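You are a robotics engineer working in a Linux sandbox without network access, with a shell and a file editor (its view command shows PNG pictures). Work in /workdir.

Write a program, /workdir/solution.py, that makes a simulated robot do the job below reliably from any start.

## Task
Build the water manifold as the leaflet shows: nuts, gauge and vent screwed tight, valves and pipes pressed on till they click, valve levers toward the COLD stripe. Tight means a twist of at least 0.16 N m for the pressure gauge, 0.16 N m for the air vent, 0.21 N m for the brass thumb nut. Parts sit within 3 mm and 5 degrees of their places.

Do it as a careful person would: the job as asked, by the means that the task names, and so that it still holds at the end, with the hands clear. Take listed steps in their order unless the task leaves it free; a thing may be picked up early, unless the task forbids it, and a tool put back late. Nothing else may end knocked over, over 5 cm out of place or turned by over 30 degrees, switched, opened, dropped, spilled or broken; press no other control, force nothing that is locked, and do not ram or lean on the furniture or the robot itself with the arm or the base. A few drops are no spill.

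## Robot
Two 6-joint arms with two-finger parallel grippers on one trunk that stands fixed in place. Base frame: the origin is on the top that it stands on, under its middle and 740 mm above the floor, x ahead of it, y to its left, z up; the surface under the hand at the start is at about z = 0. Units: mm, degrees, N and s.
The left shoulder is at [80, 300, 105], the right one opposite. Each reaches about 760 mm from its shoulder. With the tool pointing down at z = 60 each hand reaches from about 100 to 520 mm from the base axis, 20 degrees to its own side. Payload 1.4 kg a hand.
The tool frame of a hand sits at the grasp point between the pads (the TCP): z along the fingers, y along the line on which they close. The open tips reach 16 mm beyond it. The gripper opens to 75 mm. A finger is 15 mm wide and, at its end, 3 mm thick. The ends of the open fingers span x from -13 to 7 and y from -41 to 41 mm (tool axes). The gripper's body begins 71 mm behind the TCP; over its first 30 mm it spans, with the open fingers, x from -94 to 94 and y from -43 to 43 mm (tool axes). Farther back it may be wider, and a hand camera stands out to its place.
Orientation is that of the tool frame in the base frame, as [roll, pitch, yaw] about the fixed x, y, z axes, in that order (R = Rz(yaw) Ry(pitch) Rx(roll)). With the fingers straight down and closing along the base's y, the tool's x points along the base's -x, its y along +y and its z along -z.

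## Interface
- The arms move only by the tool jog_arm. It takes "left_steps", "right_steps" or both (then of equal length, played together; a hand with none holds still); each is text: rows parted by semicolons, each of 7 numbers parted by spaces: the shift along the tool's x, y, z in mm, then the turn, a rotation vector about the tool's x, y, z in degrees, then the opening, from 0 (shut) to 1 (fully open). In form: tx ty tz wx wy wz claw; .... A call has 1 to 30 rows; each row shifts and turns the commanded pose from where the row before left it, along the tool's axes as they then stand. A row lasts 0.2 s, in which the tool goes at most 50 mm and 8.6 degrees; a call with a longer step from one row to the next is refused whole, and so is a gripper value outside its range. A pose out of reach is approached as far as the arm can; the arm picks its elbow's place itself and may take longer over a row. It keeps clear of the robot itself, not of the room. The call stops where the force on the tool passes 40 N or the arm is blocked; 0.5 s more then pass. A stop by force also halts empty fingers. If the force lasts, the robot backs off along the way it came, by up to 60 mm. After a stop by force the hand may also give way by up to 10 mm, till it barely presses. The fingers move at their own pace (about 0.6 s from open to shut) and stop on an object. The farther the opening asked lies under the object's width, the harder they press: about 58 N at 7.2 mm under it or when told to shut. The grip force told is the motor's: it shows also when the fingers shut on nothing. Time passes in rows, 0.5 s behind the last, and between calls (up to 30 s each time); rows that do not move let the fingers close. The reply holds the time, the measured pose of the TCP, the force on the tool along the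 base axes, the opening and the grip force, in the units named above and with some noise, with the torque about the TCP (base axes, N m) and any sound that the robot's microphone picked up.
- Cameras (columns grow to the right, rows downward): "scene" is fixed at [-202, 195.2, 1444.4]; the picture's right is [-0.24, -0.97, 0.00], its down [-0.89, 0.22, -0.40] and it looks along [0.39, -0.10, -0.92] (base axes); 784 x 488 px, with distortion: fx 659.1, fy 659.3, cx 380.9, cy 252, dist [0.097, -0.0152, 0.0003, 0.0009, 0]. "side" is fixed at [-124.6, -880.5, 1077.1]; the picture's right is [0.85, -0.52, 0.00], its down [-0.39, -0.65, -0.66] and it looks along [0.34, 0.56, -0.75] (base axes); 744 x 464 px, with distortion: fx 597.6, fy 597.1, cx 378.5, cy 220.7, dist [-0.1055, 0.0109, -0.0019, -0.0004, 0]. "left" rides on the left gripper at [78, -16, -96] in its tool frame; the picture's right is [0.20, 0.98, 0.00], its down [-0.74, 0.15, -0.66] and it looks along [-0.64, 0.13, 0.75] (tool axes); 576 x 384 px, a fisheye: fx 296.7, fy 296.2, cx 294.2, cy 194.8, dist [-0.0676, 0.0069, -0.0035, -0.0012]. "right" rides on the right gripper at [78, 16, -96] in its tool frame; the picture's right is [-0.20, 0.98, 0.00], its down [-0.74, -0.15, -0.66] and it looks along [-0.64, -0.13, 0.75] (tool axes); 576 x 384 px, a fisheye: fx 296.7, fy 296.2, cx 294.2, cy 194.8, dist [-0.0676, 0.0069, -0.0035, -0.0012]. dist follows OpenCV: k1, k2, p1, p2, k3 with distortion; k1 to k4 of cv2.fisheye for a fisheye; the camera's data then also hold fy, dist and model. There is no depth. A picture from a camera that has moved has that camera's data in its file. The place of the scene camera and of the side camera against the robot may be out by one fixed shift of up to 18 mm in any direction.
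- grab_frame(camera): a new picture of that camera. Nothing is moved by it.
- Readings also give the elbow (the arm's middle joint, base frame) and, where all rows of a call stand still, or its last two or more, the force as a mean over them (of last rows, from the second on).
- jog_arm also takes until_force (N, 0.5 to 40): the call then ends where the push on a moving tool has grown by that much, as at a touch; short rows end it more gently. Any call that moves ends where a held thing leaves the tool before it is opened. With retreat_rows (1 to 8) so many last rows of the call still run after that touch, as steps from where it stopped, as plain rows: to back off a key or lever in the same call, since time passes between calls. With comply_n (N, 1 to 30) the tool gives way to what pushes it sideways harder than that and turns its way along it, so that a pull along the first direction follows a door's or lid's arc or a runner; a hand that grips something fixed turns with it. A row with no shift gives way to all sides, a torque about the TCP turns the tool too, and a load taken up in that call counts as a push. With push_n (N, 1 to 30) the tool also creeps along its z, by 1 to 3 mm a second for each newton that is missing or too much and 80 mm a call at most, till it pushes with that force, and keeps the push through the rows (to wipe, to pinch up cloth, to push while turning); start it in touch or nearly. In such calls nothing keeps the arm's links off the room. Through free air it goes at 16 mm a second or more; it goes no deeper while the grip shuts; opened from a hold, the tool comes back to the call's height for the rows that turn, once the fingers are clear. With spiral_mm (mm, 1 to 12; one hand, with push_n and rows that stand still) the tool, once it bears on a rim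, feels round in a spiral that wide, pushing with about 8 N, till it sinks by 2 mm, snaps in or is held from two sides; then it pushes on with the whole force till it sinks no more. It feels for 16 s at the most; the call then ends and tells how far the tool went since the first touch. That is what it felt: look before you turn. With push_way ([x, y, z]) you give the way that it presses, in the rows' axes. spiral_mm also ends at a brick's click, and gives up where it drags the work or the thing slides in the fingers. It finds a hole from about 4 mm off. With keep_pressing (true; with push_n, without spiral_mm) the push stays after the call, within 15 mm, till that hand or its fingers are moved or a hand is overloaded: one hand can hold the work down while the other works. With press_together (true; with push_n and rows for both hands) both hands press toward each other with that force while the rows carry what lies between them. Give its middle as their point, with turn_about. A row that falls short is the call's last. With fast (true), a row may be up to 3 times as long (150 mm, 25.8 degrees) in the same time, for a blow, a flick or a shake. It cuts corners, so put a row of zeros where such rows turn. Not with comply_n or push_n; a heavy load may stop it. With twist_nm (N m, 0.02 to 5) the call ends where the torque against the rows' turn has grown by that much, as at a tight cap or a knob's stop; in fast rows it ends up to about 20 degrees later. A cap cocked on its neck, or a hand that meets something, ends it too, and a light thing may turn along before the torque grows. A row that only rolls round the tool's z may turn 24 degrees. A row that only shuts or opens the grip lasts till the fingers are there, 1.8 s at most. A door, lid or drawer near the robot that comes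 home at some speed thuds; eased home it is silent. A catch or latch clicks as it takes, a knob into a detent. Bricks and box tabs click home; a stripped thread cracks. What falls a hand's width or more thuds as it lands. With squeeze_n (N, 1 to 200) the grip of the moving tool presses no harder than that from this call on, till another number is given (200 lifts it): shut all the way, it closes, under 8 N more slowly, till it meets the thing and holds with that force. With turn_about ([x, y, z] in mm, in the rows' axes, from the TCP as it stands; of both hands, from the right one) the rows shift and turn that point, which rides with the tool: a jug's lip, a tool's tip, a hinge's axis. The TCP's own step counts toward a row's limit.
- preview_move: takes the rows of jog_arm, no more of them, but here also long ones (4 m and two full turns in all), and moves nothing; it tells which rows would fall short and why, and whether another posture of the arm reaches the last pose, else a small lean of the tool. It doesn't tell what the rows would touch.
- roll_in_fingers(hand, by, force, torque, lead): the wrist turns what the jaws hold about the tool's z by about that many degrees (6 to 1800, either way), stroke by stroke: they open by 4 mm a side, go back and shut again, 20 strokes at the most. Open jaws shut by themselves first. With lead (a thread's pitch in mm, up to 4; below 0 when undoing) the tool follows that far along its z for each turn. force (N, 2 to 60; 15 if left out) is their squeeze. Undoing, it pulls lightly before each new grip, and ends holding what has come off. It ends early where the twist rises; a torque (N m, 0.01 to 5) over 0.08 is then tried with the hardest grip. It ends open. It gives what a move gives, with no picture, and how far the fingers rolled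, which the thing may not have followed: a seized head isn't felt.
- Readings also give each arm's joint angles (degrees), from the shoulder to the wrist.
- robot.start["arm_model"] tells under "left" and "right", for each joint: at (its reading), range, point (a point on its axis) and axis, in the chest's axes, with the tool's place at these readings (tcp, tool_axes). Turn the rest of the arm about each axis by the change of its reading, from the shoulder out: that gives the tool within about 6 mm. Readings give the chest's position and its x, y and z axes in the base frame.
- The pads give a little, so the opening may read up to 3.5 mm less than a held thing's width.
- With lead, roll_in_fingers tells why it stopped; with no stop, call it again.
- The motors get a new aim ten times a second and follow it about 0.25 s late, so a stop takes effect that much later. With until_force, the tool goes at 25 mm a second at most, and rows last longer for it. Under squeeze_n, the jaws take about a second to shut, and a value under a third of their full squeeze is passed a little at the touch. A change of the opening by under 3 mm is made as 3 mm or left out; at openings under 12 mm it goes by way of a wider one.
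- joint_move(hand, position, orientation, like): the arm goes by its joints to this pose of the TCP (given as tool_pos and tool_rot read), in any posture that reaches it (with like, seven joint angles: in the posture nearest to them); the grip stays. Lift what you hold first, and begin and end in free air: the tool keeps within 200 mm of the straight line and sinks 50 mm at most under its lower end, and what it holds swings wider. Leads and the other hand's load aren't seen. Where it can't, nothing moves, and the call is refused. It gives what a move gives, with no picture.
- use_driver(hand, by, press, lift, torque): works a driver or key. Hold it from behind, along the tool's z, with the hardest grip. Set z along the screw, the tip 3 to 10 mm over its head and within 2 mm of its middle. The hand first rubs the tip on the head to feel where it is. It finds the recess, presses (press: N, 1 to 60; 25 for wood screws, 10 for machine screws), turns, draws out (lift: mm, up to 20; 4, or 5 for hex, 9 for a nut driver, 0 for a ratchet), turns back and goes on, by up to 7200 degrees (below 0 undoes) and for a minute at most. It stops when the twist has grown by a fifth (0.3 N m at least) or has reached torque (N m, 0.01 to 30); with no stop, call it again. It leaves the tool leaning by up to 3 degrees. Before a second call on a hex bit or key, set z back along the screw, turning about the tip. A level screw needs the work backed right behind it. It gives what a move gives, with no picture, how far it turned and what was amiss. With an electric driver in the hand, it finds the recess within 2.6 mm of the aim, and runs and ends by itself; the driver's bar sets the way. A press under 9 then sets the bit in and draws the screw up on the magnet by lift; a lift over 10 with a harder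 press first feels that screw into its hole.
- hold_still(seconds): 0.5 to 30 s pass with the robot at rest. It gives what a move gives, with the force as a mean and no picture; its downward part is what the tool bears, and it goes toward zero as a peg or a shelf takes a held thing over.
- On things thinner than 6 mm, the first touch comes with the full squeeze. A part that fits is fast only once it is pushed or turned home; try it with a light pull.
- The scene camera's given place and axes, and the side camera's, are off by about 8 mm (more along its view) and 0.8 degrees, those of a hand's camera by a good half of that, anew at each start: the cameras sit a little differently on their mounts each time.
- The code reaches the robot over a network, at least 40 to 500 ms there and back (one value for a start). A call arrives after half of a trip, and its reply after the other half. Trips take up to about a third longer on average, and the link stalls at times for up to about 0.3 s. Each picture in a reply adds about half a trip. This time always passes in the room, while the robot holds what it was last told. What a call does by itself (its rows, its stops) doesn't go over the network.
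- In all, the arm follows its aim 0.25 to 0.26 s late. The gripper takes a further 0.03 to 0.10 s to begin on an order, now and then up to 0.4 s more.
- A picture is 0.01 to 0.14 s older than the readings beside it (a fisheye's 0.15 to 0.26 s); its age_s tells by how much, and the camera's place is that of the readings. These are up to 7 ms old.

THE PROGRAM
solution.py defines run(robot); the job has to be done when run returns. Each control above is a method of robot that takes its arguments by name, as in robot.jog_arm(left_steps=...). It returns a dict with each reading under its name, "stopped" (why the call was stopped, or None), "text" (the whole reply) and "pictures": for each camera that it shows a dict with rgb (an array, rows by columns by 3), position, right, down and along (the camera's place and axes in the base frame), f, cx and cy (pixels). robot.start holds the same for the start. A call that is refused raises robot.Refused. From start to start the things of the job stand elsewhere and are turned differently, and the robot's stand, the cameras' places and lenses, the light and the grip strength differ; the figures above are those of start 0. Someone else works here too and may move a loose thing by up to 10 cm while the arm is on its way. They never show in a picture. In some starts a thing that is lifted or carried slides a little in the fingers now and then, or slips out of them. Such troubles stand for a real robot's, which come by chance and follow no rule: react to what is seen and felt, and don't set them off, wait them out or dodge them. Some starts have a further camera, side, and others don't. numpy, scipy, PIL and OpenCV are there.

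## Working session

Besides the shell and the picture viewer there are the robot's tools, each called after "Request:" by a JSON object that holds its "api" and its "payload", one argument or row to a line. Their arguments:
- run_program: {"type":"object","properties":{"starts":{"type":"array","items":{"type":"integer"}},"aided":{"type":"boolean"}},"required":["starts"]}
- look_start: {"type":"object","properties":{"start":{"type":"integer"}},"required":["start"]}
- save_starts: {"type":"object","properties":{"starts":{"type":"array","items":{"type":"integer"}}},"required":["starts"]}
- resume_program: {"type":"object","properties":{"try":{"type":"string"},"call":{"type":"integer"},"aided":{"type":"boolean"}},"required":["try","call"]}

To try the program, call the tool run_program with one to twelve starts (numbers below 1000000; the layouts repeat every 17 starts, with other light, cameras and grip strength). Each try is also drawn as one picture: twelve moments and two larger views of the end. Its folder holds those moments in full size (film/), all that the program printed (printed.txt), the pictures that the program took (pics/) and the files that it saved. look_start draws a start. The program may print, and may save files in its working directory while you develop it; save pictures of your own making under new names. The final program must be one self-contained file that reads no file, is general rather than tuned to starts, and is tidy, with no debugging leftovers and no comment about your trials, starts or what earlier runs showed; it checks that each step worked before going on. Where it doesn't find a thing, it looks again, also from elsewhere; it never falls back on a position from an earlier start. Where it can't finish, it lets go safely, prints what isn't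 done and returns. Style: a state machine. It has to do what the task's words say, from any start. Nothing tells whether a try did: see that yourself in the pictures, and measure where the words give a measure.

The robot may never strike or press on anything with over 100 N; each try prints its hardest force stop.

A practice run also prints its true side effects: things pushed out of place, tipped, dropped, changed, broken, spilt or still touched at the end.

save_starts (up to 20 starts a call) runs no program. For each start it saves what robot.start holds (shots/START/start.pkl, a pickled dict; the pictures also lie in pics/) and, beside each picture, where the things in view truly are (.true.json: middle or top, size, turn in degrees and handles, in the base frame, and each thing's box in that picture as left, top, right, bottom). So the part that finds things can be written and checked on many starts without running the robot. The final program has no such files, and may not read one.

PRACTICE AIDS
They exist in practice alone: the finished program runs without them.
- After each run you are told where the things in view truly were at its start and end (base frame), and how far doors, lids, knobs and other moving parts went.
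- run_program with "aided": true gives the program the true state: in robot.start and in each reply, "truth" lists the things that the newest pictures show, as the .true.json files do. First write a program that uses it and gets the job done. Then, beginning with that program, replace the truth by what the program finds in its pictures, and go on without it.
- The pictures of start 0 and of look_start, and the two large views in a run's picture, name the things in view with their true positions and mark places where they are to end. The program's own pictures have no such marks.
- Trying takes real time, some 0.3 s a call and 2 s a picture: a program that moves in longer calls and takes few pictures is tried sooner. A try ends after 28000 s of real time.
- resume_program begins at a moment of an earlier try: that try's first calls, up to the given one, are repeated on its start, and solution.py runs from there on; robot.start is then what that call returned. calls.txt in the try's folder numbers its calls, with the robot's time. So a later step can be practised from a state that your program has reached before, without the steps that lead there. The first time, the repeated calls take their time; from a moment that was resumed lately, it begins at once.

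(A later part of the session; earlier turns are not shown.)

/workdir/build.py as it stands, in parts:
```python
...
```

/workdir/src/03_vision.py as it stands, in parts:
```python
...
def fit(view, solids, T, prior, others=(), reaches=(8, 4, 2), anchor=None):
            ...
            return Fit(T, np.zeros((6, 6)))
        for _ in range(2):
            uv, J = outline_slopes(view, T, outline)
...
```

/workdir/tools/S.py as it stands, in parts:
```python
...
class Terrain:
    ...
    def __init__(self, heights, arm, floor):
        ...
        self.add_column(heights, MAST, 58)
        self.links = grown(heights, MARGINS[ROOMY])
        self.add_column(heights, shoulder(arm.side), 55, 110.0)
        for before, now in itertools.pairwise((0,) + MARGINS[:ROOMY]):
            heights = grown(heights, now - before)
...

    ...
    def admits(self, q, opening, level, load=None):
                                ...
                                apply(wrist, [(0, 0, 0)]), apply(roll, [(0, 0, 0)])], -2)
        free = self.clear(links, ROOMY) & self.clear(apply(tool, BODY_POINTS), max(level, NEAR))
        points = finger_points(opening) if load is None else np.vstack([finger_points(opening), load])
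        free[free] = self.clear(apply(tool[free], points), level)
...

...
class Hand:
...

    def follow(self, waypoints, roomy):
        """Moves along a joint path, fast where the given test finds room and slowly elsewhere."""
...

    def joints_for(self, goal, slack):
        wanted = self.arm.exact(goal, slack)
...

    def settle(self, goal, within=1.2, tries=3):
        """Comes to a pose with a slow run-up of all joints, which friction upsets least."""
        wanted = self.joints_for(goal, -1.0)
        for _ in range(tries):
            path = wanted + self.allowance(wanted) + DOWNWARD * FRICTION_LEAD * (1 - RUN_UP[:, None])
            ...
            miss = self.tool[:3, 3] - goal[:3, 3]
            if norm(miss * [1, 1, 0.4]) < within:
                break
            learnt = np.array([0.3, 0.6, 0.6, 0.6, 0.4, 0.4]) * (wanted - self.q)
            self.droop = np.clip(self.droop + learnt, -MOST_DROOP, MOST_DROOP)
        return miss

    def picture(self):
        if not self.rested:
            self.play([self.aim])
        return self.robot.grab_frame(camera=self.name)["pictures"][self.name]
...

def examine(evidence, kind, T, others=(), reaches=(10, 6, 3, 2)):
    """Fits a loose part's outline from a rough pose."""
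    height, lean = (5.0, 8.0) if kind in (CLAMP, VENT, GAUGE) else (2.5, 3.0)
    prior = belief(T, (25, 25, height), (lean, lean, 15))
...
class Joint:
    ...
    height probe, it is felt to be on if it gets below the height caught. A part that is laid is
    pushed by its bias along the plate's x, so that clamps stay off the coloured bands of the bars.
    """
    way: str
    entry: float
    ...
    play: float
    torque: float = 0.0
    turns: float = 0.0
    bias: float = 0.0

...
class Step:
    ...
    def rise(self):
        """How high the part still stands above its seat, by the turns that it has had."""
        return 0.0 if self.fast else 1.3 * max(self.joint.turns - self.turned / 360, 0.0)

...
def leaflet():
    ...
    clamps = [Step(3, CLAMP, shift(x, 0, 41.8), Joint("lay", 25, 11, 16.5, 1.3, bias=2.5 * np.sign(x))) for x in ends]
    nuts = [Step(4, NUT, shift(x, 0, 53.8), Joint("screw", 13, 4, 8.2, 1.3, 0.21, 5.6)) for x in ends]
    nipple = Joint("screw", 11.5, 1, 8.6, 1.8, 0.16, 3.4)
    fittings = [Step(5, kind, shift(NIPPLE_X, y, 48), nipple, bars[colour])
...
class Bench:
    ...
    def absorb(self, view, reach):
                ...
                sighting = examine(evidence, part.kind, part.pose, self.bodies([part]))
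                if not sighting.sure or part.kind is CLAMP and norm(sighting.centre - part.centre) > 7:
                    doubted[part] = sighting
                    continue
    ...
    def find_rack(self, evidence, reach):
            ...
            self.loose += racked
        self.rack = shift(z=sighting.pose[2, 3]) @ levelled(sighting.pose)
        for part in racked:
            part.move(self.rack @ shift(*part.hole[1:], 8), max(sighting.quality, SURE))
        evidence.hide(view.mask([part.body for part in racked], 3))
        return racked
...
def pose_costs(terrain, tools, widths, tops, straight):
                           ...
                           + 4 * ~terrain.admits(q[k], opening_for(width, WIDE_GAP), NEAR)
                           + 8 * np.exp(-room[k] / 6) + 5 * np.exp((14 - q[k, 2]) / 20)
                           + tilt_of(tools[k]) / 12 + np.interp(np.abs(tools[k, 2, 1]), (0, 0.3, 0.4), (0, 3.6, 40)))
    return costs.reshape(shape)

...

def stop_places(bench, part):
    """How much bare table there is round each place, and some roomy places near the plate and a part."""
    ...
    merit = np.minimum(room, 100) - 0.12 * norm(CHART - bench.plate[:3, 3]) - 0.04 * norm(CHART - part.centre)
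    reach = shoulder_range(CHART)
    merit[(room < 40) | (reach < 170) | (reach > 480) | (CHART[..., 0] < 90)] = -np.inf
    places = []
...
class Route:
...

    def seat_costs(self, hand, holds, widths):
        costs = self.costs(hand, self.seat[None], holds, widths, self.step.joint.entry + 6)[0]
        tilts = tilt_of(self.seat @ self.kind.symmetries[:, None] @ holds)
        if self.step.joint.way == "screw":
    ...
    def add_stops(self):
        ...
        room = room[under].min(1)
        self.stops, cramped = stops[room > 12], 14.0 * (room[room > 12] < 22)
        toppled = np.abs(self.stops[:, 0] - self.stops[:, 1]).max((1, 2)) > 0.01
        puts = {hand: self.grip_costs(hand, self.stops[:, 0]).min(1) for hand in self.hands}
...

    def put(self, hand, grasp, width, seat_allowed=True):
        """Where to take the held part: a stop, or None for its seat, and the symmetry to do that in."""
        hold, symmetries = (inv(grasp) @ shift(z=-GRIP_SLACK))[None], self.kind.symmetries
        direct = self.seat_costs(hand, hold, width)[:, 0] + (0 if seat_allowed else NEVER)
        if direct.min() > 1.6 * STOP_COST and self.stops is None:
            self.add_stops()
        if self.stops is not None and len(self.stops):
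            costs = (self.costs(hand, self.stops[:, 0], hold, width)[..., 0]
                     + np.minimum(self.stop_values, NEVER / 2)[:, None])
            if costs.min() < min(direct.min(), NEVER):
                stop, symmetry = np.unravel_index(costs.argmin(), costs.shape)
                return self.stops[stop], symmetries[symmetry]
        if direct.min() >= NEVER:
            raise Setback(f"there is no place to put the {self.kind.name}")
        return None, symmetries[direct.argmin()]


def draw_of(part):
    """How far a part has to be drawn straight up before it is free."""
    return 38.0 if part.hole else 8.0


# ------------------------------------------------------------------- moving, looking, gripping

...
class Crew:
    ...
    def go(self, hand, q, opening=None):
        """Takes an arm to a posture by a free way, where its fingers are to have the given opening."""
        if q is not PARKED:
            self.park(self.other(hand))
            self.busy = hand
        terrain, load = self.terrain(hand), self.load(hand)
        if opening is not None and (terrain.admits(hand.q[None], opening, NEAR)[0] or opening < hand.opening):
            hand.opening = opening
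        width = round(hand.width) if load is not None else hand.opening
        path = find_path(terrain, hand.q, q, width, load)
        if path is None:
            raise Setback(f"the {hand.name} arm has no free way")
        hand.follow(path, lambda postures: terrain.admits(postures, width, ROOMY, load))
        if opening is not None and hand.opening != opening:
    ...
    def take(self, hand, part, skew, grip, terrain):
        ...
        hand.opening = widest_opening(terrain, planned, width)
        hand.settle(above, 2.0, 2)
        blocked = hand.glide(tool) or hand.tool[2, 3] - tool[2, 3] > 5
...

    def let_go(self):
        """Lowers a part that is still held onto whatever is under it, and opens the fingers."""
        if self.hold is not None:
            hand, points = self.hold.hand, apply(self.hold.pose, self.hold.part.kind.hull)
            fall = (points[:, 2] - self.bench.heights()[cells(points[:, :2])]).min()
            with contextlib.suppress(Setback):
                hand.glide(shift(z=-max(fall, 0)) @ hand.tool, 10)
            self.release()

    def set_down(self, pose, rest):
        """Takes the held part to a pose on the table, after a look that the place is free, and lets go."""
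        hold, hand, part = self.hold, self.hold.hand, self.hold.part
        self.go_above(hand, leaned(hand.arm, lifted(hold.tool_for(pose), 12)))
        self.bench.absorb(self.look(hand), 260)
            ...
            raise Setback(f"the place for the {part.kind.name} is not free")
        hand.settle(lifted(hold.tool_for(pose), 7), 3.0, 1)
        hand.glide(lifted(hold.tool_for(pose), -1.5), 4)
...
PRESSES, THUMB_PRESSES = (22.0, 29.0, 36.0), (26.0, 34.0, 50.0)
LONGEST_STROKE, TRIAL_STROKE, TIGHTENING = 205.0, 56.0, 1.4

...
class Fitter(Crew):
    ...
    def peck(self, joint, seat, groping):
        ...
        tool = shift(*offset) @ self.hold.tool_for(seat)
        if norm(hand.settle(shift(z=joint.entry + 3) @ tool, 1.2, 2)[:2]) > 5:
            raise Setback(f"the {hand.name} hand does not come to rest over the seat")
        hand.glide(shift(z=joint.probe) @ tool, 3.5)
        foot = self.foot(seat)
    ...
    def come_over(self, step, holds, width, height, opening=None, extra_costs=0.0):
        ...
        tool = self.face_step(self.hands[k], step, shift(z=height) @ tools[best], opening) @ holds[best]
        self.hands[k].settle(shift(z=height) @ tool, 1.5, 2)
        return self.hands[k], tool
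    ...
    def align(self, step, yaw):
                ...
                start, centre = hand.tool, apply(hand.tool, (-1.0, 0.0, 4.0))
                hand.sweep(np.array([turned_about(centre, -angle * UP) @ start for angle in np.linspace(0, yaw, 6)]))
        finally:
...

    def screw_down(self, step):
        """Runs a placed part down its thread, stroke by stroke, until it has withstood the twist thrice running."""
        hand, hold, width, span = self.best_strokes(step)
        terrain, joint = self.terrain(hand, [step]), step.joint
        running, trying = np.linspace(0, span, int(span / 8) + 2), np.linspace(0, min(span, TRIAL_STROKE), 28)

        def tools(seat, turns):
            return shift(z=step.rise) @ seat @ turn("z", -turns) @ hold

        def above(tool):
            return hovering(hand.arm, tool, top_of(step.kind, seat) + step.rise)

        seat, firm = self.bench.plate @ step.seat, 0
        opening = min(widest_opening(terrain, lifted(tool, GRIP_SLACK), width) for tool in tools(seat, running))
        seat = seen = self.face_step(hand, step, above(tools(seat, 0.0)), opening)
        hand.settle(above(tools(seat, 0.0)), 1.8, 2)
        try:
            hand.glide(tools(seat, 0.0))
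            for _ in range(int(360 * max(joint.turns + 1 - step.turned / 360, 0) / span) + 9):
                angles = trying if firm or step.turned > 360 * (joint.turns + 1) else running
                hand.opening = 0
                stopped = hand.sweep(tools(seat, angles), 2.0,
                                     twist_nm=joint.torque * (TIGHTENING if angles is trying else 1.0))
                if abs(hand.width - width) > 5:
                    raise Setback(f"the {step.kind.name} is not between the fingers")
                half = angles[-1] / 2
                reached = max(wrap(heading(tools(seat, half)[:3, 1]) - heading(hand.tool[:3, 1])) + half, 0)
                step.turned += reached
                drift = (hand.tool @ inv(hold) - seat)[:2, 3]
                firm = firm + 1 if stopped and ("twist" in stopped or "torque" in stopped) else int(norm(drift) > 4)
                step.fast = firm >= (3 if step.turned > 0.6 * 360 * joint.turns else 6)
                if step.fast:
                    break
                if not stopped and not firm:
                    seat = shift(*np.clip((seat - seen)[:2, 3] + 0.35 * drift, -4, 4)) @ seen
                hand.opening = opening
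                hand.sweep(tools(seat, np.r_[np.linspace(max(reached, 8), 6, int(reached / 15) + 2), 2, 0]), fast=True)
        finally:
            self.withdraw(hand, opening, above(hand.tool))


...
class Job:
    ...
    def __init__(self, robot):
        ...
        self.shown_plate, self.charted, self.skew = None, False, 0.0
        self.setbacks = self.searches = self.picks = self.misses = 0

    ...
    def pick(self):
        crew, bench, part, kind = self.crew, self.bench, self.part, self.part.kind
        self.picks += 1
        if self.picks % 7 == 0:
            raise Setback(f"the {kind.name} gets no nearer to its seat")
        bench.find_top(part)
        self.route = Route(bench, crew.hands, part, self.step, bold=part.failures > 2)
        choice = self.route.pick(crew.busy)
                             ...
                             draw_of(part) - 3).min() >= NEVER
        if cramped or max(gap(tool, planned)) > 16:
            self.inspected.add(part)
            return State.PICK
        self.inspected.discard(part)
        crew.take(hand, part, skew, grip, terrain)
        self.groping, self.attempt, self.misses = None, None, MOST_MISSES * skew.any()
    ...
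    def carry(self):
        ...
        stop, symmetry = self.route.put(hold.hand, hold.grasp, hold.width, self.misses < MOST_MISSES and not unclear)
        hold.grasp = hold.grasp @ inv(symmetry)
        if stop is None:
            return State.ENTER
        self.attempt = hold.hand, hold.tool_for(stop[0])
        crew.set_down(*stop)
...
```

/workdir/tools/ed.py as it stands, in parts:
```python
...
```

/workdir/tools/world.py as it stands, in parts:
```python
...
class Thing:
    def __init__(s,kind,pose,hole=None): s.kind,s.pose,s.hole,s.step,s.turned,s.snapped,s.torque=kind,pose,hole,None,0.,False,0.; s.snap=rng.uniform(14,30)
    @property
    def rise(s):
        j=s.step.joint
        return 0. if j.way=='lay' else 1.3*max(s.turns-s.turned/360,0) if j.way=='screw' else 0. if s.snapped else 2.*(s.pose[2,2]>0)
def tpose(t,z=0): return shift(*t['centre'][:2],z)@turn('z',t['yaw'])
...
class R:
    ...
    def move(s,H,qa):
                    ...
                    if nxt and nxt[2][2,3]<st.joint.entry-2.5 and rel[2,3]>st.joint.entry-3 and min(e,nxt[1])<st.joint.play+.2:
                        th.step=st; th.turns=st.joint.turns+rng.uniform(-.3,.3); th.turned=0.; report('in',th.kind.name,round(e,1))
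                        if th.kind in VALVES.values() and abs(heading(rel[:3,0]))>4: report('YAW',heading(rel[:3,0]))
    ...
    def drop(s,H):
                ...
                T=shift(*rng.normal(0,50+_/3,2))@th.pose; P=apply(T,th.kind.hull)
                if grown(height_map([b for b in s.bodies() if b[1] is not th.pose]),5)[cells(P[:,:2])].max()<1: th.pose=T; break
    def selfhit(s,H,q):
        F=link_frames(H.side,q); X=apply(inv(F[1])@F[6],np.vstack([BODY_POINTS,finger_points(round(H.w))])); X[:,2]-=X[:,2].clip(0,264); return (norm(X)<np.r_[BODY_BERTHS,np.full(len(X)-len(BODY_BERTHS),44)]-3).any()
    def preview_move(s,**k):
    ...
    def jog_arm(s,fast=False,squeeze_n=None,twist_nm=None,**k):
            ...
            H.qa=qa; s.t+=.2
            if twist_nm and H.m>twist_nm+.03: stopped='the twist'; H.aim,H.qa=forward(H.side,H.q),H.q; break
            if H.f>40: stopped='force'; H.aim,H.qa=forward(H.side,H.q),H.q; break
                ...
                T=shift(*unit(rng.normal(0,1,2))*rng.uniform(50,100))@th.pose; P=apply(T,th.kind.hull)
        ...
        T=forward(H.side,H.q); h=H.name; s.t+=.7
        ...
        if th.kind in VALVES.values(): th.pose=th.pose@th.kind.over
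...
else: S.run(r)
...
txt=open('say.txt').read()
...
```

```bash
cd /workdir; rm -rf old/src_015; cp -r src old/src_015; cat > /tmp/e1.py <<'EOF'
import sys; sys.path.insert(0,'/workdir/tools')
from ed import *
# --- anchoring, shortfall, pace
cut('06','    def follow(self, waypoints, roomy):','    def joints_for(','''    def follow(self, waypoints, roomy, speed=80.0):
        """Moves along a joint path, at that speed where the given test finds room and slowly elsewhere."""
        goal = waypoints[-1]
        way = np.sign(goal - next((q for q in waypoints[::-1] if travel_cost(q, goal) > 1), goal))
        q = close_set([inverse(self.side, self.aim), *waypoints[1:-1],
                       goal + way * FRICTION_LEAD + self.allowance(goal)])
        self.strain = np.zeros(6)
        stopped = self.play(self.paced(q, np.where(roomy(q), speed, 24.0)), rest=True, fast=True)
        distance, angle = gap(forward(self.side, self.q), forward(self.side, goal))
        if not stopped and (self.adrift or distance > 20 or angle > 6):
            self.anchor()
        if stopped or distance > 20 or angle > 6:
            raise Setback(f"the {self.name} arm did not get there: {stopped or 'it fell short'}")

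''')
sub('06','''            if norm(miss * [1, 1, 0.4]) < within:
                break
''','''            if norm(miss * [1, 1, 0.4]) < within:
                return
''')
sub('06','''            self.droop = np.clip(self.droop + learnt, -MOST_DROOP, MOST_DROOP)
        return miss
''','''            self.droop = np.clip(self.droop + learnt, -MOST_DROOP, MOST_DROOP)
        if norm(miss[:2]) > 5:
            self.droop = np.zeros(6)
            self.anchor()
            raise Setback(f"the {self.name} hand does not come to rest where it should")
''')
sub('06','def settle(self, goal, within=1.2, tries=3):','def settle(self, goal, within):')
sub('06','for _ in range(tries):','for _ in range(2):')
sub('11','''        if norm(hand.settle(shift(z=joint.entry + 3) @ tool, 1.2, 2)[:2]) > 5:
            raise Setback(f"the {hand.name} hand does not come to rest over the seat")
''','''        hand.settle(shift(z=joint.entry + 3) @ tool, 1.2)
''')
sub('11','settle(shift(z=height) @ tool, 1.5, 2)','settle(shift(z=height) @ tool, 1.5)')
sub('10','hand.settle(above, 2.0, 2)','hand.settle(above, 2.0)')
sub('10','hand.settle(lifted(hold.tool_for(pose), 7), 3.0, 1)','hand.settle(lifted(hold.tool_for(pose), 7), 4.5)')
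sub('10','''        """Takes an arm to a posture by a free way, where its fingers are to have the given opening."""
        if q is not PARKED:
            self.park(self.other(hand))
            self.busy = hand
''','''        """Takes an arm to a posture by a free way, where its fingers are to have the given opening.

        An arm that has been waiting is anchored first, since any stop changes the commanded poses of both.
        """
        if q is not PARKED:
            self.park(self.other(hand))
            if hand is not self.busy:
                hand.anchor()
            self.busy = hand
''')
sub('10','hand.follow(path, lambda postures: terrain.admits(postures, width, ROOMY, load))','hand.follow(path, lambda postures: terrain.admits(postures, width, ROOMY, load), 80 if load is None else 42)')
# --- put
cut('09','    def put(self, hand, grasp','\n\ndef draw_of','''    def put(self, hand, grasp, width, seat_allowed=True):
        """Where to take the held part: a stop, or None for its seat, and the symmetry to do that in.

        A part that sits deeper in the fingers than was meant is let go a little above the table.
        """
        hold, options = (inv(grasp) @ shift(z=-GRIP_SLACK))[None], [(NEVER, None, None)]
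        for above in shift(z=np.array([0, 2, 4, 7, 10])):
            if seat_allowed:
                costs = self.seat_costs(hand, hold, width, above)[:, 0]
                options.append((costs.min(), None, self.kind.symmetries[costs.argmin()]))
            if self.stops is None and options[-1][0] > 1.6 * STOP_COST:
                self.add_stops()
            if self.stops is not None and len(self.stops):
                costs = (self.costs(hand, above @ self.stops[:, 0], hold, width)[..., 0]
                         + np.minimum(self.stop_values, NEVER / 2)[:, None])
                k, symmetry = np.unravel_index(costs.argmin(), costs.shape)
                options.append((costs.min(), (above @ self.stops[k, 0], self.stops[k, 1]),
                                self.kind.symmetries[symmetry]))
            best = min(options, key=lambda option: option[0])
            if best[0] < NEVER / 4:
                break
        return best[1:]
''')
sub('09','''        """Where to take the held part: a stop, or None for its seat, and the symmetry to do that in.

        A part that''','''        """Where to take the held part: a stop, or None for its seat, and the symmetry to do that in.

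        With no place for it, the symmetry is None too. A part that''')
sub('09','''With no place for it, the symmetry is None too. A part that sits deeper in the fingers than was meant is let go a little above the table.''','''With no place for it, the symmetry is None too. A part that sits deeper in the fingers than was
        meant is let go a little above the table.''')
sub('09','''    def seat_costs(self, hand, holds, widths):
        costs = self.costs(hand, self.seat[None], holds, widths, self.step.joint.entry + 6)[0]
''','''    def seat_costs(self, hand, holds, widths, above=np.eye(4)):
        costs = self.costs(hand, (above @ self.seat)[None], holds, widths, self.step.joint.entry + 6)[0]
''')
sub('12','''        hold.grasp = hold.grasp @ inv(symmetry)
        if stop is None:
            return State.ENTER
''','''        if symmetry is None:
            crew.let_go()
            raise Setback(f"there is no place to put the {step.kind.name}")
        hold.grasp = hold.grasp @ inv(symmetry)
        if stop is None:
            return State.ENTER
''')
sub('12','''            hold.grasp = hold.grasp @ inv(symmetry)
            self.crew.set_down(*stop)
''','''            if stop is not None:
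                hold.grasp = hold.grasp @ inv(symmetry)
                self.crew.set_down(*stop)
''')
cut('10','    def let_go(self):','    def set_down(','''    def let_go(self):
        """Lowers a part that is still held onto whatever is under it, and opens the fingers."""
        if self.hold is not None:
            hand, part = self.hold.hand, self.hold.part
            points = apply(self.hold.pose, part.kind.hull)
            fall = (points[:, 2] - self.bench.heights()[cells(points[:, :2])]).min()
            with contextlib.suppress(Setback):
                hand.glide(shift(z=-max(fall, 0)) @ hand.tool, 10)
            part.move(self.hold.pose, 0.0)
            self.bench.loose.append(part)
            self.release([part])

''')
# --- self collision
sub('09','''+ 8 * np.exp(-room[k] / 6) + 5 * np.exp((14 - q[k, 2]) / 20)
''','''+ 8 * np.exp(-room[k] / 6) + 5 * np.exp((14 - q[k, 2]) / 20)
                           + 0.25 * np.maximum(q[k, 2] - 125, 0)
''')
sub('05','''        self.links = grown(heights, MARGINS[ROOMY])
''','''        self.links = grown(heights, MARGINS[ROOMY])
        self.add_column(self.links, MAST, 66 + MARGINS[ROOMY])
''')
sub('05','''        free = self.clear(links, ROOMY) & self.clear(apply(tool, BODY_POINTS), max(level, NEAR))
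''','''        body = apply(tool, BODY_POINTS)
        body[..., 2] -= np.minimum(0.06 * body[..., 2], 4)
        free = self.clear(links, ROOMY) & self.clear(body, max(level, NEAR))
''')
# --- edges
sub('09','def stop_places(bench, part):','''def exposure(bench, places):
    """How far places lie out toward the table's edges, off which a part that slips might roll."""
    x, y, used = places[..., 0], places[..., 1], CHART[bench.chart.stood_on][:, 1]
    return np.max([170 - x, used.min() + 60 - y, y - used.max() + 60], 0).clip(0)


def stop_places(bench, part):''')
sub('09','''    reach = shoulder_range(CHART)
''','''    merit, reach = merit - 0.1 * exposure(bench, CHART), shoulder_range(CHART)
''')
sub('09','''        self.stops, cramped = stops[room > 12], 14.0 * (room[room > 12] < 22)
''','''        self.stops = stops[room > 12]
        cramped = 14.0 * (room[room > 12] < 22) + 0.1 * exposure(self.bench, self.stops[:, 0, :3, 3])
''')
# --- rack
sub('08','''        self.rack = shift(z=sighting.pose[2, 3]) @ levelled(sighting.pose)
        for part in racked:
            part.move(self.rack @ shift(*part.hole[1:], 8), max(sighting.quality, SURE))
''','''        self.rack = levelled(sighting.pose)
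        for part in racked:
            part.move(self.rack @ shift(*part.hole[1:], 8), max(sighting.quality, SURE))
            part.sunk = -sighting.pose[2, 3]
''')
# --- absorb
sub('08','''                if not sighting.sure or part.kind is CLAMP and norm(sighting.centre - part.centre) > 7:
''','''                if not sighting.confirms(part):
''')
cut('07','    @property\n    def sure(self):','\n\ndef examine','''    def confirms(self, part):
        """Whether this is a known part for sure. One that has just been set down needs less to show for it."""
        distance = norm(self.centre - part.centre)
        if part.handled and distance < 7:
            return self.share > 0.38 and self.fit.score > 0.36
        return self.share > 0.42 and self.fit.score > 0.6 and (part.kind is not CLAMP or distance < 7)
''')
# --- align
sub('11','for angle in np.linspace(0, yaw, 6)]))','''
                                     for angle in np.linspace(0, yaw + np.sign(yaw) * ALIGN_LOSS, 6)]))''')
sub('11','@ start \n','@ start\n')
# --- picks
sub('12','''        self.picks += 1
        if self.picks % 7 == 0:
            raise Setback(f"the {kind.name} gets no nearer to its seat")
        bench.find_top(part)
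''','''        bench.find_top(part)
''')
sub('12','''        if cramped or max(gap(tool, planned)) > 16:
            self.inspected.add(part)
            return State.PICK
        self.inspected.discard(part)
''','''        if cramped or max(gap(tool, planned)) > (16 if self.plans % 5 < 2 else 30):
            self.inspected.add(part)
            self.plans += 1
            if self.plans % 5 == 0:
                raise Setback(f"no planned grip fits the {kind.name}")
            return State.PICK
        self.picks, self.plans = self.picks + 1, 0
        if self.picks % 8 == 0:
            raise Setback(f"the {kind.name} gets no nearer to its seat")
        self.inspected.discard(part)
''')
sub('12','self.setbacks = self.searches = self.picks = self.misses = 0','self.setbacks = self.searches = self.plans = self.picks = self.misses = 0')
# --- screwing
sub('11','LONGEST_STROKE, TRIAL_STROKE, TIGHTENING = 205.0, 56.0, 1.4','LONGEST_STROKE, TRIAL_STROKE, RUNNING_TWIST, ALIGN_LOSS = 205.0, 56.0, 0.3, 2.5')
sub('08','''    pushed by its bias along the plate's x, so that clamps stay off the coloured bands of the bars.
''','''    pushed by its bias along the plate's x, so that clamps stay off the coloured bands of the bars.
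    A thread takes so many degrees and so much travel, and is then tried with a twist well over tight.
''')
sub('08','''    torque: float = 0.0
    turns: float = 0.0
''','''    twist: float = 0.0
    degrees: float = 1.0
    travel: float = 0.0
''')
sub('08','1.3 * max(self.joint.turns - self.turned / 360, 0.0)','self.joint.travel * max(1 - self.turned / self.joint.degrees, 0.0)')
sub('08','Joint("screw", 13, 4, 8.2, 1.3, 0.21, 5.6)','Joint("screw", 13, 4, 8.2, 1.3, 0.36, 2190, 7.4)')
sub('08','Joint("screw", 11.5, 1, 8.6, 1.8, 0.16, 3.4)','Joint("screw", 11.5, 1, 8.6, 1.8, 0.4, 1068, 4.4)')
cut('11','    def screw_down(self, step):',None,'''    def screw_down(self, step):
        """Runs a placed part down its thread, stroke by stroke, until it withstands the twist time and again.

        The reckoned torque is noisy, so a stall counts for less while the thread has not had its full turns.
        Fingers that go on for long after those are slipping on a tight part.
        """
        hand, hold, width, span = self.best_strokes(step)
        terrain, joint = self.terrain(hand, [step]), step.joint

        def tools(seat, turns):
            return shift(z=step.rise) @ seat @ turn("z", -turns) @ hold

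        def above(tool):
            return hovering(hand.arm, tool, top_of(step.kind, seat) + step.rise)

        seat, stalls = self.bench.plate @ step.seat, 0
        opening = min(widest_opening(terrain, lifted(tool, GRIP_SLACK), width)
                      for tool in tools(seat, np.linspace(0, span, 24)))
        seat = seen = self.face_step(hand, step, above(tools(seat, 0.0)), opening)
        hand.settle(above(tools(seat, 0.0)), 1.8)
        try:
            hand.glide(tools(seat, 0.0))
            for _ in range(int(max(joint.degrees - step.turned, 0) / span) + 26):
                arc = min(span, joint.degrees - 25 - step.turned)
                trial = stalls > 0 or arc < 30
                angles = np.linspace(0, min(span, TRIAL_STROKE), 28) if trial else np.linspace(0, arc, int(arc / 8) + 2)
                reached, stalled = self.stroke(hand, tools(seat, angles), joint.twist if trial else RUNNING_TWIST, trial)
                if abs(hand.width - width) > 5:
                    raise Setback(f"the {step.kind.name} is not between the fingers")
                step.turned, stalls = step.turned + reached, (stalls + 1) * stalled
                beyond, drift = step.turned - joint.degrees, (hand.tool @ inv(hold) - seat)[:2, 3]
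                step.fast = beyond > 420 or beyond > -25 and stalls >= 4 or beyond > -400 and stalls >= 8
                if step.fast:
                    break
                if not stalled and norm(drift) < 4:
                    seat = shift(*np.clip((seat - seen)[:2, 3] + 0.35 * drift, -4, 4)) @ seen
                hand.opening = opening
                hand.sweep(tools(seat, np.r_[np.linspace(max(reached, 8), 6, int(reached / 15) + 2), 2, 0]), fast=True)
        finally:
            self.withdraw(hand, opening, above(hand.tool))

    @staticmethod
    def stroke(hand, tools, twist_nm, with_care):
        """Shuts the fingers and turns them through poses. Returns how far they got, and whether they stalled."""
        hand.opening = 0
        if with_care:
            hand.set_opening(0)
        stopped = hand.sweep(tools, 2.0, twist_nm=twist_nm) or ""
        first, middle, now = (heading(T[:3, 1]) for T in (tools[0], tools[len(tools) // 2], hand.tool))
        return max(wrap(first - middle) + wrap(middle - now), 0), "torque" in stopped or "twist" in stopped
''')
sub('/workdir/tools/world.py',"1.3*max(s.turns-s.turned/360,0)","j.travel/(j.degrees/360)*max(s.turns-s.turned/360,0)")
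sub('/workdir/tools/world.py',"th.turns=st.joint.turns+rng.uniform(-.3,.3)","th.turns=st.joint.degrees/360+rng.uniform(-.1,.1)")
sub('/workdir/tools/world.py',"t.torque<t.step.joint.torque","t.torque<.21*(t.step.joint.way=='screw')")
sub('/workdir/tools/world.py',"""if twist_nm and H.m>twist_nm+.03: stopped='the twist'; H.aim,H.qa=forward(H.side,H.q),H.q; break""","""if twist_nm and (H.m>twist_nm+.03 or rng.random()<.003):
                stopped='the twist'
                for G in s.H.values(): G.aim,G.qa=forward(G.side,G.q),G.q
                break""")
EOF
python /tmp/e1.py && grep -n "\.sure\|joint.turns\|joint.torque" src/* exp/lab.py; python build.py lab; awk 'length>120{print FILENAME": "FNR}' src/*; cat tools/all.sh
```

```text
src/02_arm.py:67:    """For each joint, how a point of the tool moves (m) and turns when that joint turns by 1 rad."""
src/11_joints.py: 224
#!/bin/bash
# all.sh JOBS FLAG starts...   (runs the program as built with 'lab' only)
j=$1; f=$2; shift 2; cd /workdir/tools; mkdir -p ../off; cat ../src/[0-9]*.py ../exp/lab.py > ../off/prog.py
printf '%s\n' "$@" | xargs -P $j -I{} sh -c "PROG=/workdir/off/prog.py nice -n 19 timeout 3000 python world.py {} $f > ../off/{}.out 2>&1"
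```

```bash
cd /workdir; python - <<'EOF'
import sys; sys.path.insert(0,'/workdir/tools')
from ed import *
sub('11','''                reached, stalled = self.stroke(hand, tools(seat, angles), joint.twist if trial else RUNNING_TWIST, trial)
''','''                twist_nm = joint.twist if trial else RUNNING_TWIST
                reached, stalled = self.stroke(hand, tools(seat, angles), twist_nm, trial)
''')
sub('02','For each joint, how a point of the tool moves (m) and turns when that joint turns by 1 rad.','How a point of the tool moves (m) and turns when each joint turns by 1 rad.')
EOF
python build.py lab
tools/all.sh 2 n 0 4 11 13 ; tail -qn1 off/{0,4,11,13}.out
```

```text
RESULT 0 robot 1798s calls 646 real 122s bad []0 setbacks 0 hits 2 stops 14 torques [0.41, 0.41, 0.48, 0.45]
RESULT 4 robot 1804s calls 657 real 118s bad []0 setbacks 0 hits 3 stops 12 torques [0.41, 0.41, 0.5, 0.45]
RESULT 11 robot 1885s calls 697 real 123s bad []0 setbacks 0 hits 10 stops 15 torques [0.41, 0.41, 0.52, 0.44]
RESULT 13 robot 1692s calls 603 real 115s bad []0 setbacks 0 hits 0 stops 12 torques [0.41, 0.41, 0.49, 0.45]
```

```bash
cd /workdir; grep -h "WORLD HIT" off/{0,4,11}/say.txt | cut -c1-150; tools/all.sh 2 t 15 16 1 2 3 5 6 7 ; tail -qn1 off/{15,16,1,2,3,5,6,7}.out
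```

```text
[1603]    WORLD HIT fingers red pipe 2.5 ['thumb', 'glide', 'jog_arm']
[1605]    WORLD HIT fingers red pipe 2.8 ['bear_down', 'exert', 'jog_arm']
[1555]    WORLD HIT fingers red pipe 1.5 ['thumb', 'glide', 'jog_arm']
[1609]    WORLD HIT fingers red pipe 1.5 ['thumb', 'glide', 'jog_arm']
[1757]    WORLD HIT fingers blue pipe 2.8 ['thumb', 'glide', 'jog_arm']
[825]    WORLD HIT load fixed1 1.9 ['take', 'set_opening', 'jog_arm']
[1611]    WORLD HIT fingers red pipe 2.1 ['thumb', 'glide', 'jog_arm']
[1676]    WORLD HIT fingers red pipe 1.5 ['thumb', 'glide', 'jog_arm']
[1680]    WORLD HIT fingers red pipe 1.5 ['bear_down', 'exert', 'jog_arm']
[1729]    WORLD HIT fingers blue pipe 2.2 ['thumb', 'glide', 'jog_arm']
[1773]    WORLD HIT fingers red pipe 1.5 ['thumb', 'glide', 'jog_arm']
[1826]    WORLD HIT fingers blue pipe 1.5 ['thumb', 'glide', 'jog_arm']
[1829]    WORLD HIT fingers blue pipe 1.5 ['bear_down', 'exert', 'jog_arm']
[1871]    WORLD HIT fingers blue pipe 1.5 ['thumb', 'glide', 'jog_arm']
[1875]    WORLD HIT fingers blue pipe 1.5 ['thumb', 'set_opening', 'jog_arm']
RESULT 15 robot 1870s calls 701 real 105s bad []0 setbacks 3 hits 2 stops 15 torques [0.41, 0.41, 0.49, 0.45]
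RESULT 16 robot 1893s calls 686 real 107s bad []0 setbacks 3 hits 3 stops 15 torques [0.41, 0.41, 0.48, 0.45]
RESULT 1 robot 1889s calls 694 real 110s bad []0 setbacks 2 hits 14 stops 15 torques [0.41, 0.41, 0.48, 0.45]
RESULT 2 robot 1992s calls 728 real 118s bad []0 setbacks 5 hits 3 stops 14 torques [0.41, 0.41, 0.49, 0.44]
RESULT 3 robot 2003s calls 729 real 124s bad []0 setbacks 8 hits 2 stops 17 torques [0.41, 0.41, 0.49, 0.45]
RESULT 5 robot 2023s calls 764 real 121s bad []0 setbacks 8 hits 6 stops 15 torques [0.41, 0.41, 0.47, 0.45]
RESULT 6 robot 1309s calls 391 real 103s bad ['vent:loose', 'red valve:loose', 'red valve:loose']13 setbacks 2 hits 1 stops 4 torques [0.41, 0.41, 0.48]
RESULT 7 robot 1923s calls 697 real 129s bad []0 setbacks 5 hits 1 stops 17 torques [0.41, 0.41, 0.5, 0.45]
```

```bash
cd /workdir; grep -n -v -E "stroke lag|feel |seat \[" off/6/say.txt | tail -50 | cut -c1-170; tail -5 off/6.out
```

```text
301:[1112]    WORLD MOVED red valve
302:[1118]    anchor False
303:[1122] SEARCH right lacking ['vent'] -> CHOOSE
304:[1126] SEARCH right lacking ['vent'] -> CHOOSE
305:[1132]    anchor False
306:[1136] SEARCH left lacking ['vent'] -> CHOOSE
307:[1136]    WORLD MOVED red valve
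308:[1139] SEARCH left lacking ['vent', 'red valve'] -> CHOOSE
309:[1142] SEARCH left lacking ['vent'] -> CHOOSE
310:[1148]    anchor False
311:[1152] SEARCH right lacking ['vent'] -> CHOOSE
312:[1156] SEARCH right lacking ['vent'] -> CHOOSE
313:[1160] SEARCH right lacking ['vent'] -> CHOOSE
314:[1165] SEARCH right lacking ['vent'] -> CHOOSE
315:[1169] SEARCH right lacking ['vent'] -> CHOOSE
316:[1175]    anchor False
317:[1179] SEARCH left lacking ['vent'] -> CHOOSE
318:[1184] SEARCH left lacking ['vent'] -> CHOOSE
319:[1184] SEARCH left lacking ['vent'] -> CHOOSE
320:[1188] SEARCH left lacking ['vent'] -> CHOOSE
321:[1191] SEARCH left lacking ['vent'] -> CHOOSE
322:[1197]    anchor False
323:[1201] SEARCH right lacking ['vent'] -> CHOOSE
324:[1204] SEARCH right lacking ['vent'] -> CHOOSE
325:[1210]    anchor False
326:[1214] SEARCH left lacking ['vent'] -> CHOOSE
327:[1214]    WORLD MOVED blue valve
328:[1219] SEARCH left lacking ['vent'] -> CHOOSE
329:[1224]    anchor False
330:[1228] SEARCH right lacking ['vent'] -> CHOOSE
331:[1236] SEARCH right lacking ['vent'] -> CHOOSE
332:[1241] SEARCH right lacking ['vent'] -> CHOOSE
333:[1245] SEARCH right lacking ['vent'] -> CHOOSE
334:[1248] SEARCH right lacking ['vent'] -> CHOOSE
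335:[1254]    anchor False
336:[1258] SEARCH left lacking ['vent'] -> CHOOSE
337:[1262] SEARCH left lacking ['vent'] -> CHOOSE
338:[1274] SEARCH left lacking ['vent'] -> CHOOSE
339:[1279]    anchor False
340:[1283] SEARCH right lacking ['vent'] -> CHOOSE
341:[1283]    WORLD MOVED red valve
342:[1286] SEARCH right lacking ['vent'] -> CHOOSE
343:[1290] SEARCH right lacking ['vent'] -> CHOOSE
344:[1293] SEARCH right lacking ['vent'] -> CHOOSE
345:[1296] SEARCH right lacking ['vent'] -> CHOOSE
346:[1305] SEARCH right lacking ['vent'] -> CHOOSE
347:[1305] SEARCH right lacking ['vent'] -> FINISH
348:[1305]    stock blue valve [160, -117, 11] 0.91, blue valve [544, -276, 11] 0.94, red valve [610, -271, 11] 0.78, red valve [256, -286, 11] 0.89, blue valve [449, -16
349:[1305] FINISH 6:vent 
350:[1309] END cpu 105 MB 236 pics 141
Not done: the red pipe of panel 8 is not fitted.
Not done: the blue pipe of panel 8 is not fitted.
Not done: the blue pipe of panel 8 is not fitted.
Not done: the blue pipe of panel 8 is not fitted.
RESULT 6 robot 1309s calls 391 real 103s bad ['vent:loose', 'red valve:loose', 'red valve:loose']13 setbacks 2 hits 1 stops 4 torques [0.41, 0.41, 0.48]
```

```bash
cd /workdir; for n in 15 16 1 2 3 5 7; do echo "== $n"; grep -E "##|WORLD (HIT|FELL|MOVED|REFUSED|YAW|off)" off/$n/say.txt | grep -v thumb | grep -v bear_down | cut -c1-140; done
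```

```text
== 15
[5]    WORLD MOVED gauge
[88]    WORLD MOVED gauge
[610]    WORLD off-centre grip nut -3.6
[1047]    WORLD FELL red valve 60
[1048]   ## Setback the left arm did not get there: the held thing left the tool 
[1767]   ## Setback the blue pipe does not go onto its seat 
[1792]   ## Setback the blue pipe does not go onto its seat 
== 16
[210]    WORLD MOVED clamp
[279]    WORLD MOVED blue valve
[313]    WORLD MOVED red valve
[634]    WORLD off-centre grip nut -3.8
[646]    WORLD off-centre grip nut -4.6
[656]    WORLD off-centre grip nut -4.2
[666]    WORLD off-centre grip nut -4.4
[671]    WORLD off-centre grip nut -4.4
[674]    WORLD MOVED vent
[676]    WORLD off-centre grip nut -4.6
[694]    WORLD HIT load fixed1 3.2 ['take', 'set_opening', 'jog_arm']
[1211]    WORLD FELL red valve 102
[1214]   ## Setback the left arm did not get there: the held thing left the tool 
[1511]    WORLD MOVED blue valve
[1518]    WORLD MOVED blue valve
[1569]    WORLD FELL blue valve 48
[1575]   ## Setback the right arm did not get there: the held thing left the tool 
[1851]    WORLD FELL blue pipe 48
[1853]   ## Setback the right arm did not get there: the held thing left the tool 
== 1
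[375]    WORLD MOVED red valve
[516]    WORLD MOVED red valve
[675]    WORLD MOVED blue valve
[878]    WORLD MOVED red valve
[1017]    WORLD MOVED red valve
[1080]    WORLD HIT body table -2.6 ['set_down', 'glide', 'jog_arm']
[1338]    WORLD FELL red valve 83
[1340]   ## Setback the red valve is not on its seat 
[1419]    WORLD FELL blue valve 47
[1420]   ## Setback the left arm did not get there: the held thing left the tool 
== 2
[290]    WORLD MOVED nut
[441]    WORLD off-centre grip nut -3.8
[453]    WORLD off-centre grip nut -4.1
[465]    WORLD off-centre grip nut -3.8
[480]    WORLD off-centre grip nut -3.5
[728]    WORLD MOVED red valve
[818]    WORLD MOVED vent
[996]    WORLD MOVED red valve
[1063]    WORLD FELL red valve 43
[1065]   ## Setback the left arm did not get there: the held thing left the tool 
[1117]    WORLD FELL red valve 83
[1120]   ## Setback the left arm did not get there: the held thing left the tool 
[1184]    WORLD MOVED red valve
[1348]    WORLD MOVED red valve
[1363]    WORLD FELL red valve 81
[1365]   ## Setback the left arm did not get there: the held thing left the tool 
[1373]    WORLD MOVED red valve
[1416]    WORLD MOVED blue valve
[1798]    WORLD FELL red pipe 71
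[1800]   ## Setback the right arm did not get there: the held thing left the tool 
[1823]    WORLD FELL red pipe 64
[1825]   ## Setback the right arm did not get there: the held thing left the tool 
== 3
[74]    WORLD MOVED gauge
[255]    WORLD HIT load nut 5.6 ['take', 'set_opening', 'jog_arm']
[315]    WORLD HIT fingers wall 0 ['go', 'follow', 'jog_arm']
[627]    WORLD FELL nut 81
[630]   ## Setback the right arm did not get there: the held thing left the tool 
[875]    WORLD FELL gauge 77
[878]   ## Setback the right arm did not get there: the held thing left the tool 
[887]   ## Setback the gauge is not made out 
[888]   ## Setback the gauge is not made out 
[988]    WORLD MOVED red valve
[1087]   ## Setback the gauge is not made out 
[1569]    WORLD FELL blue valve 77
[1573]   ## Setback the right arm did not get there: the held thing left the tool 
[1648]    WORLD FELL blue valve 50
[1649]   ## Setback the right arm did not get there: the held thing left the tool 
[1833]    WORLD FELL red pipe 135
[1836]   ## Setback the right arm did not get there: the held thing left the tool 
== 5
[159]    WORLD FELL clamp 73
[163]   ## Setback the left arm did not get there: the held thing left the tool 
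[270]    WORLD MOVED blue valve
[452]    WORLD MOVED nut
[607]    WORLD off-centre grip nut -3.8
[619]    WORLD off-centre grip nut -4.1
[627]    WORLD off-centre grip nut -3.9
[636]    WORLD off-centre grip nut -3.7
[641]    WORLD off-centre grip nut -4.1
[646]    WORLD off-centre grip nut -3.9
[767]    WORLD MOVED blue valve
[875]   ## Setback the left arm does not reach 
[901]    WORLD FELL vent 103
[904]   ## Setback the left arm did not get there: the held thing left the tool 
[958]    WORLD MOVED blue valve
[996]    WORLD MOVED blue valve
[1084]    WORLD FELL red valve 88
[1088]   ## Setback the right arm did not get there: the held thing left the tool 
[1274]    WORLD FELL red valve 104
[1278]   ## Setback the left arm did not get there: the held thing left the tool 
[1322]    WORLD MOVED red valve
[1468]    WORLD FELL blue valve 80
[1470]   ## Setback the left arm did not get there: the held thing left the tool 
[1484]    WORLD MOVED blue valve
[1889]    WORLD FELL blue pipe 163
[1894]   ## Setback the right arm did not get there: the held thing left the tool 
[1953]   ## Setback the blue pipe does not go onto its seat 
== 7
[14]    WORLD MOVED blue valve
[141]    WORLD MOVED blue bar
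[156]    WORLD FELL blue bar 60
[157]   ## Setback the left arm did not get there: the held thing left the tool 
[180]    WORLD FELL blue bar 76
[182]   ## Setback the left arm did not get there: the held thing left the tool 
[227]    WORLD HIT body blue bar 3.6 ['withdraw', 'glide', 'jog_arm']
[712]    WORLD off-centre grip nut -3.9
[719]    WORLD MOVED blue valve
[724]    WORLD off-centre grip nut -4.3
[731]    WORLD off-centre grip nut -4.0
[736]    WORLD MOVED blue valve
[738]    WORLD off-centre grip nut -4.1
[743]    WORLD off-centre grip nut -4.4
[748]    WORLD off-centre grip nut -4.1
[823]    WORLD MOVED blue valve
[1084]    WORLD MOVED red valve
[1232]    WORLD MOVED red valve
[1373]    WORLD FELL blue valve 68
[1377]   ## Setback the right arm did not get there: the held thing left the tool 
[1668]    WORLD FELL blue valve 103
[1673]   ## Setback the right arm did not get there: the held thing left the tool 
[1810]    WORLD FELL blue pipe 198
[1814]   ## Setback the right arm did not get there: the held thing left the tool 
```

```bash
cd /workdir; grep -n -E "vent|##|WORLD" off/6/say.txt | grep -v "SEARCH" | head -40 | cut -c1-220; sed -n 1,400p off/5/say.txt | grep -n -B8 -A6 "does not reach" | cut -c1-160
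```

```text
4:[27]    WORLD MOVED red valve
15:[91]    WORLD MOVED blue bar
21:[113]    stock blue valve [159, -117, 11] 0.74, blue valve [472, -74, 11] 0.65, red bar [450, 358, 28] 0.73, blue bar [398, 414, 27] 0.70, red valve [203, 82, 11] 0.78, red valve [284, -231, 11] 0.76, blue valve [543,
29:[129]    WORLD SLID [-1.2  0.  -2.1 -0.   4.6  0. ]
37:[140]    WORLD in red bar 0.2
52:[172]    WORLD in blue bar 0.5
66:[203]    WORLD in clamp 0.3
80:[232]    WORLD in clamp 0.3
94:[262]    WORLD in nut 0.6
114:[387]    WORLD MOVED red valve
143:[488]    WORLD in nut 0.2
184:[698]    WORLD in gauge 0.4
193:[719]    WORLD MOVED red valve
211:[809] PICK 6:vent ([478.7, -272.5, 22.2], 0.88)
213:[823]    WORLD HIT load fixed1 2.3 ['take', 'set_opening', 'jog_arm']
215:[826] CARRY 6:vent 
219:[840] PICK 6:vent ([270.1, -349.1, 15.0], 0.45)
222:[854] CARRY 6:vent 
225:[854]    WORLD SLID [ 3.4  0.  -2.8  0.   2.1 -0. ]
226:[854]    WORLD FELL vent 75
228:[859]   ## Setback the right arm did not get there: the held thing left the tool 
229:[859] RECOVER 6:vent 
231:[867]    stock blue valve [160, -118, 11] 0.91, blue valve [474, -76, 11] 0.68, red valve [203, 82, 11] 0.78, red valve [285, -231, 11] 0.90, blue valve [544, -277, 11] 0.94, red valve [608, -271, 11] 0.74, red valve
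232:[867] PICK 6:vent ([199.3, -239.4, 15.1], 0.81)
235:[880] CARRY 6:vent 
238:[880]    WORLD FELL vent 76
240:[883]   ## Setback the right arm did not get there: the held thing left the tool 
241:[883] RECOVER 6:vent 
243:[891]    WORLD MOVED red valve
256:[944]    WORLD MOVED red valve
272:[1012]    WORLD MOVED red valve
274:[1017] INSPECT 6:vent ([180.7, 97.7, 15.0], 0.34)
280:[1042]    WORLD MOVED red valve
288:[1067] INSPECT 6:vent ([284.3, -231.4, 10.8], 0.92)
301:[1112]    WORLD MOVED red valve
307:[1136]    WORLD MOVED red valve
327:[1214]    WORLD MOVED blue valve
341:[1283]    WORLD MOVED red valve
349:[1305] FINISH 6:vent 
236-[858]    anchor False
237-[869]    #62 took q0.93 [249.8, 8.9, 27.4] width 28.5 F [0.0, 0.0, 0.0]
238-[869] CARRY 6:vent 
239-[869]    #63 feel 0.92 [-0.0, -0.1, -0.3] [-0.0, -0.1, -0.2]
240-[869] ENTER 6:vent 
241-[869]    WORLD SLID [ 1.  -0.   2.  -0.  -5.1 -0. ]
242-[875]    #64 feel 0.93 [-0.5, 0.0, 2.3] [0.0, -4.4, -0.2]
243-[875]    #64 seat [('assembly', 0.93, 941), ('red bar', 0.95, 369)] [-0.2, 0.2, 0.3, -0.1, 0.1, 0.0]
244:[875]   ## Setback the left arm does not reach 
245-[875] RECOVER 6:vent 
246-[877] CARRY 6:vent 
247-[877]    #65 feel 0.93 [0.1, -0.0, -0.1] [-0.0, -0.5, 0.0]
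248-[877]    stop at [210.0, 60.0, 0.0]
249-[883]    #66 feel 0.93 [0.0, -0.0, -0.1] [-0.0, -0.3, -0.1]
250-[891] PICK 6:vent ([210.2, 59.8, 27.2], 0.45)
```

```bash
cd /workdir; python - <<'EOF'
import sys; sys.path.insert(0,'/workdir/tools')
from ed import *
sub('/workdir/tools/world.py',"""[cells(P[:,:2])].max()<1: th.pose=T; break
""","""[cells(P[:,:2])].max()<1: th.pose=T; break
            report('landed',apply(th.pose,th.kind.middle).round())
""")
sub('/workdir/tools/world.py',"report('MOVED',th.kind.name)","report('MOVED',th.kind.name,apply(th.pose,th.kind.middle).round())")
EOF
tools/all.sh 2 t 6 8; tail -qn1 off/{6,8}.out; grep -E "landed|FELL|stock|INSPECT" off/6/say.txt | cut -c1-420 | head -20
```

```text
RESULT 6 robot 1312s calls 391 real 109s bad ['vent:loose', 'red valve:loose', 'red valve:loose']13 setbacks 2 hits 1 stops 4 torques [0.41, 0.41, 0.48]
RESULT 8 robot 2013s calls 710 real 140s bad ['clamp:0.0']1 setbacks 6 hits 3 stops 16 torques [0.41, 0.41, 0.47, 0.45]
[61]    stock blue valve [159, -117, 11] 0.74, blue valve [474, -75, 11] 0.65, red bar [449, 358, 27] 0.53, blue bar [397, 414, 27] 0.46, red valve [202, 82, 11] 0.78, red valve [285, -230, 11] 0.64 | rack True
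[114]    stock blue valve [159, -117, 11] 0.74, blue valve [472, -74, 11] 0.65, red bar [450, 358, 28] 0.73, blue bar [398, 414, 27] 0.70, red valve [203, 82, 11] 0.78, red valve [284, -231, 11] 0.76, blue valve [543, -278, 11] 0.74, gauge [530, -201, 17] 0.64, vent [480, -273, 20] 0.80, red valve [608, -271, 11] 0.74, clamp [466, 473, 6] 0.71, nut [628, 411, 7] 0.67, clamp [309, 583, 13] 0.66, nut [383, 612, 7] 0.67
[114] INSPECT 0:red bar ([449.8, 357.5, 27.5], 0.73)
[149] INSPECT 1:blue bar ([337.5, 393.2, 27.5], 0.85)
[856]    WORLD FELL vent 75
[856]    WORLD landed [ 198. -240.   15.]
[869]    stock blue valve [160, -118, 11] 0.91, blue valve [474, -76, 11] 0.68, red valve [203, 82, 11] 0.78, red valve [285, -231, 11] 0.90, blue valve [544, -277, 11] 0.94, red valve [608, -271, 11] 0.74, red valve [211, 28, 11] 0.96, vent [199, -239, 15] 0.81 | rack True
[883]    WORLD FELL vent 76
[883]    WORLD landed [ 117. -287.   15.]
[1020] INSPECT 6:vent ([180.7, 97.7, 15.0], 0.34)
[1069] SEARCH right lacking ['vent'] -> INSPECT
[1069]    stock blue valve [160, -118, 11] 0.91, blue valve [473, -74, 11] 0.71, red valve [284, -231, 11] 0.92, blue valve [543, -276, 11] 0.94, red valve [608, -269, 11] 0.78, red valve [184, 100, 11] 0.93, red valve [255, -285, 11] 0.78 | rack True
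[1069] INSPECT 6:vent ([284.3, -231.4, 10.8], 0.92)
[1308]    stock blue valve [160, -117, 11] 0.91, blue valve [544, -276, 11] 0.94, red valve [610, -271, 11] 0.78, red valve [256, -286, 11] 0.89, blue valve [449, -16, 11] 0.71, red valve [129, -19, 11] 0.70 | rack True
```

```bash
cd /workdir; python build.py lab; tail -5 solution.py; grep -n "^print=\|print *= *say" solution.py; df -h /workdir | tail -1; du -sh runs off; free -m
```

```text
    if push: say('   stroke lag',round(wrap(heading(s.tool[:3,1])-heading(tools[-1][:3,1])),1),'off',r1((s.tool-tools[-1])[:3,3]),'w',s.width,'turned',round(JOB[0].step.turned),'M',s.reading('moment')[2],k,(r or '')[:60])
@after(Hand,'anchor')
def _(s,r): say('   anchor',s.adrift)
@after(Job,'finish')
def _(s,r): flush(); say('END cpu',round(time.process_time()),'MB',resource.getrusage(0).ru_maxrss//1024,'pics',PICS[0])
/dev/vda        252G  7.9G   74G  10% /
3.9G	runs
2.2G	off
               total        used        free      shared  buff/cache   available
Mem:            3984         360        3293          13         568        3623
Swap:              0           0           0
```

```bash
cd /workdir; echo "print=say" > exp/quiet.py; python build.py lab quiet; tail -2 solution.py; python -c "import ast;ast.parse(open('solution.py').read())"
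```

```text
def _(s,r): flush(); say('END cpu',round(time.process_time()),'MB',resource.getrusage(0).ru_maxrss//1024,'pics',PICS[0])
print=say
```

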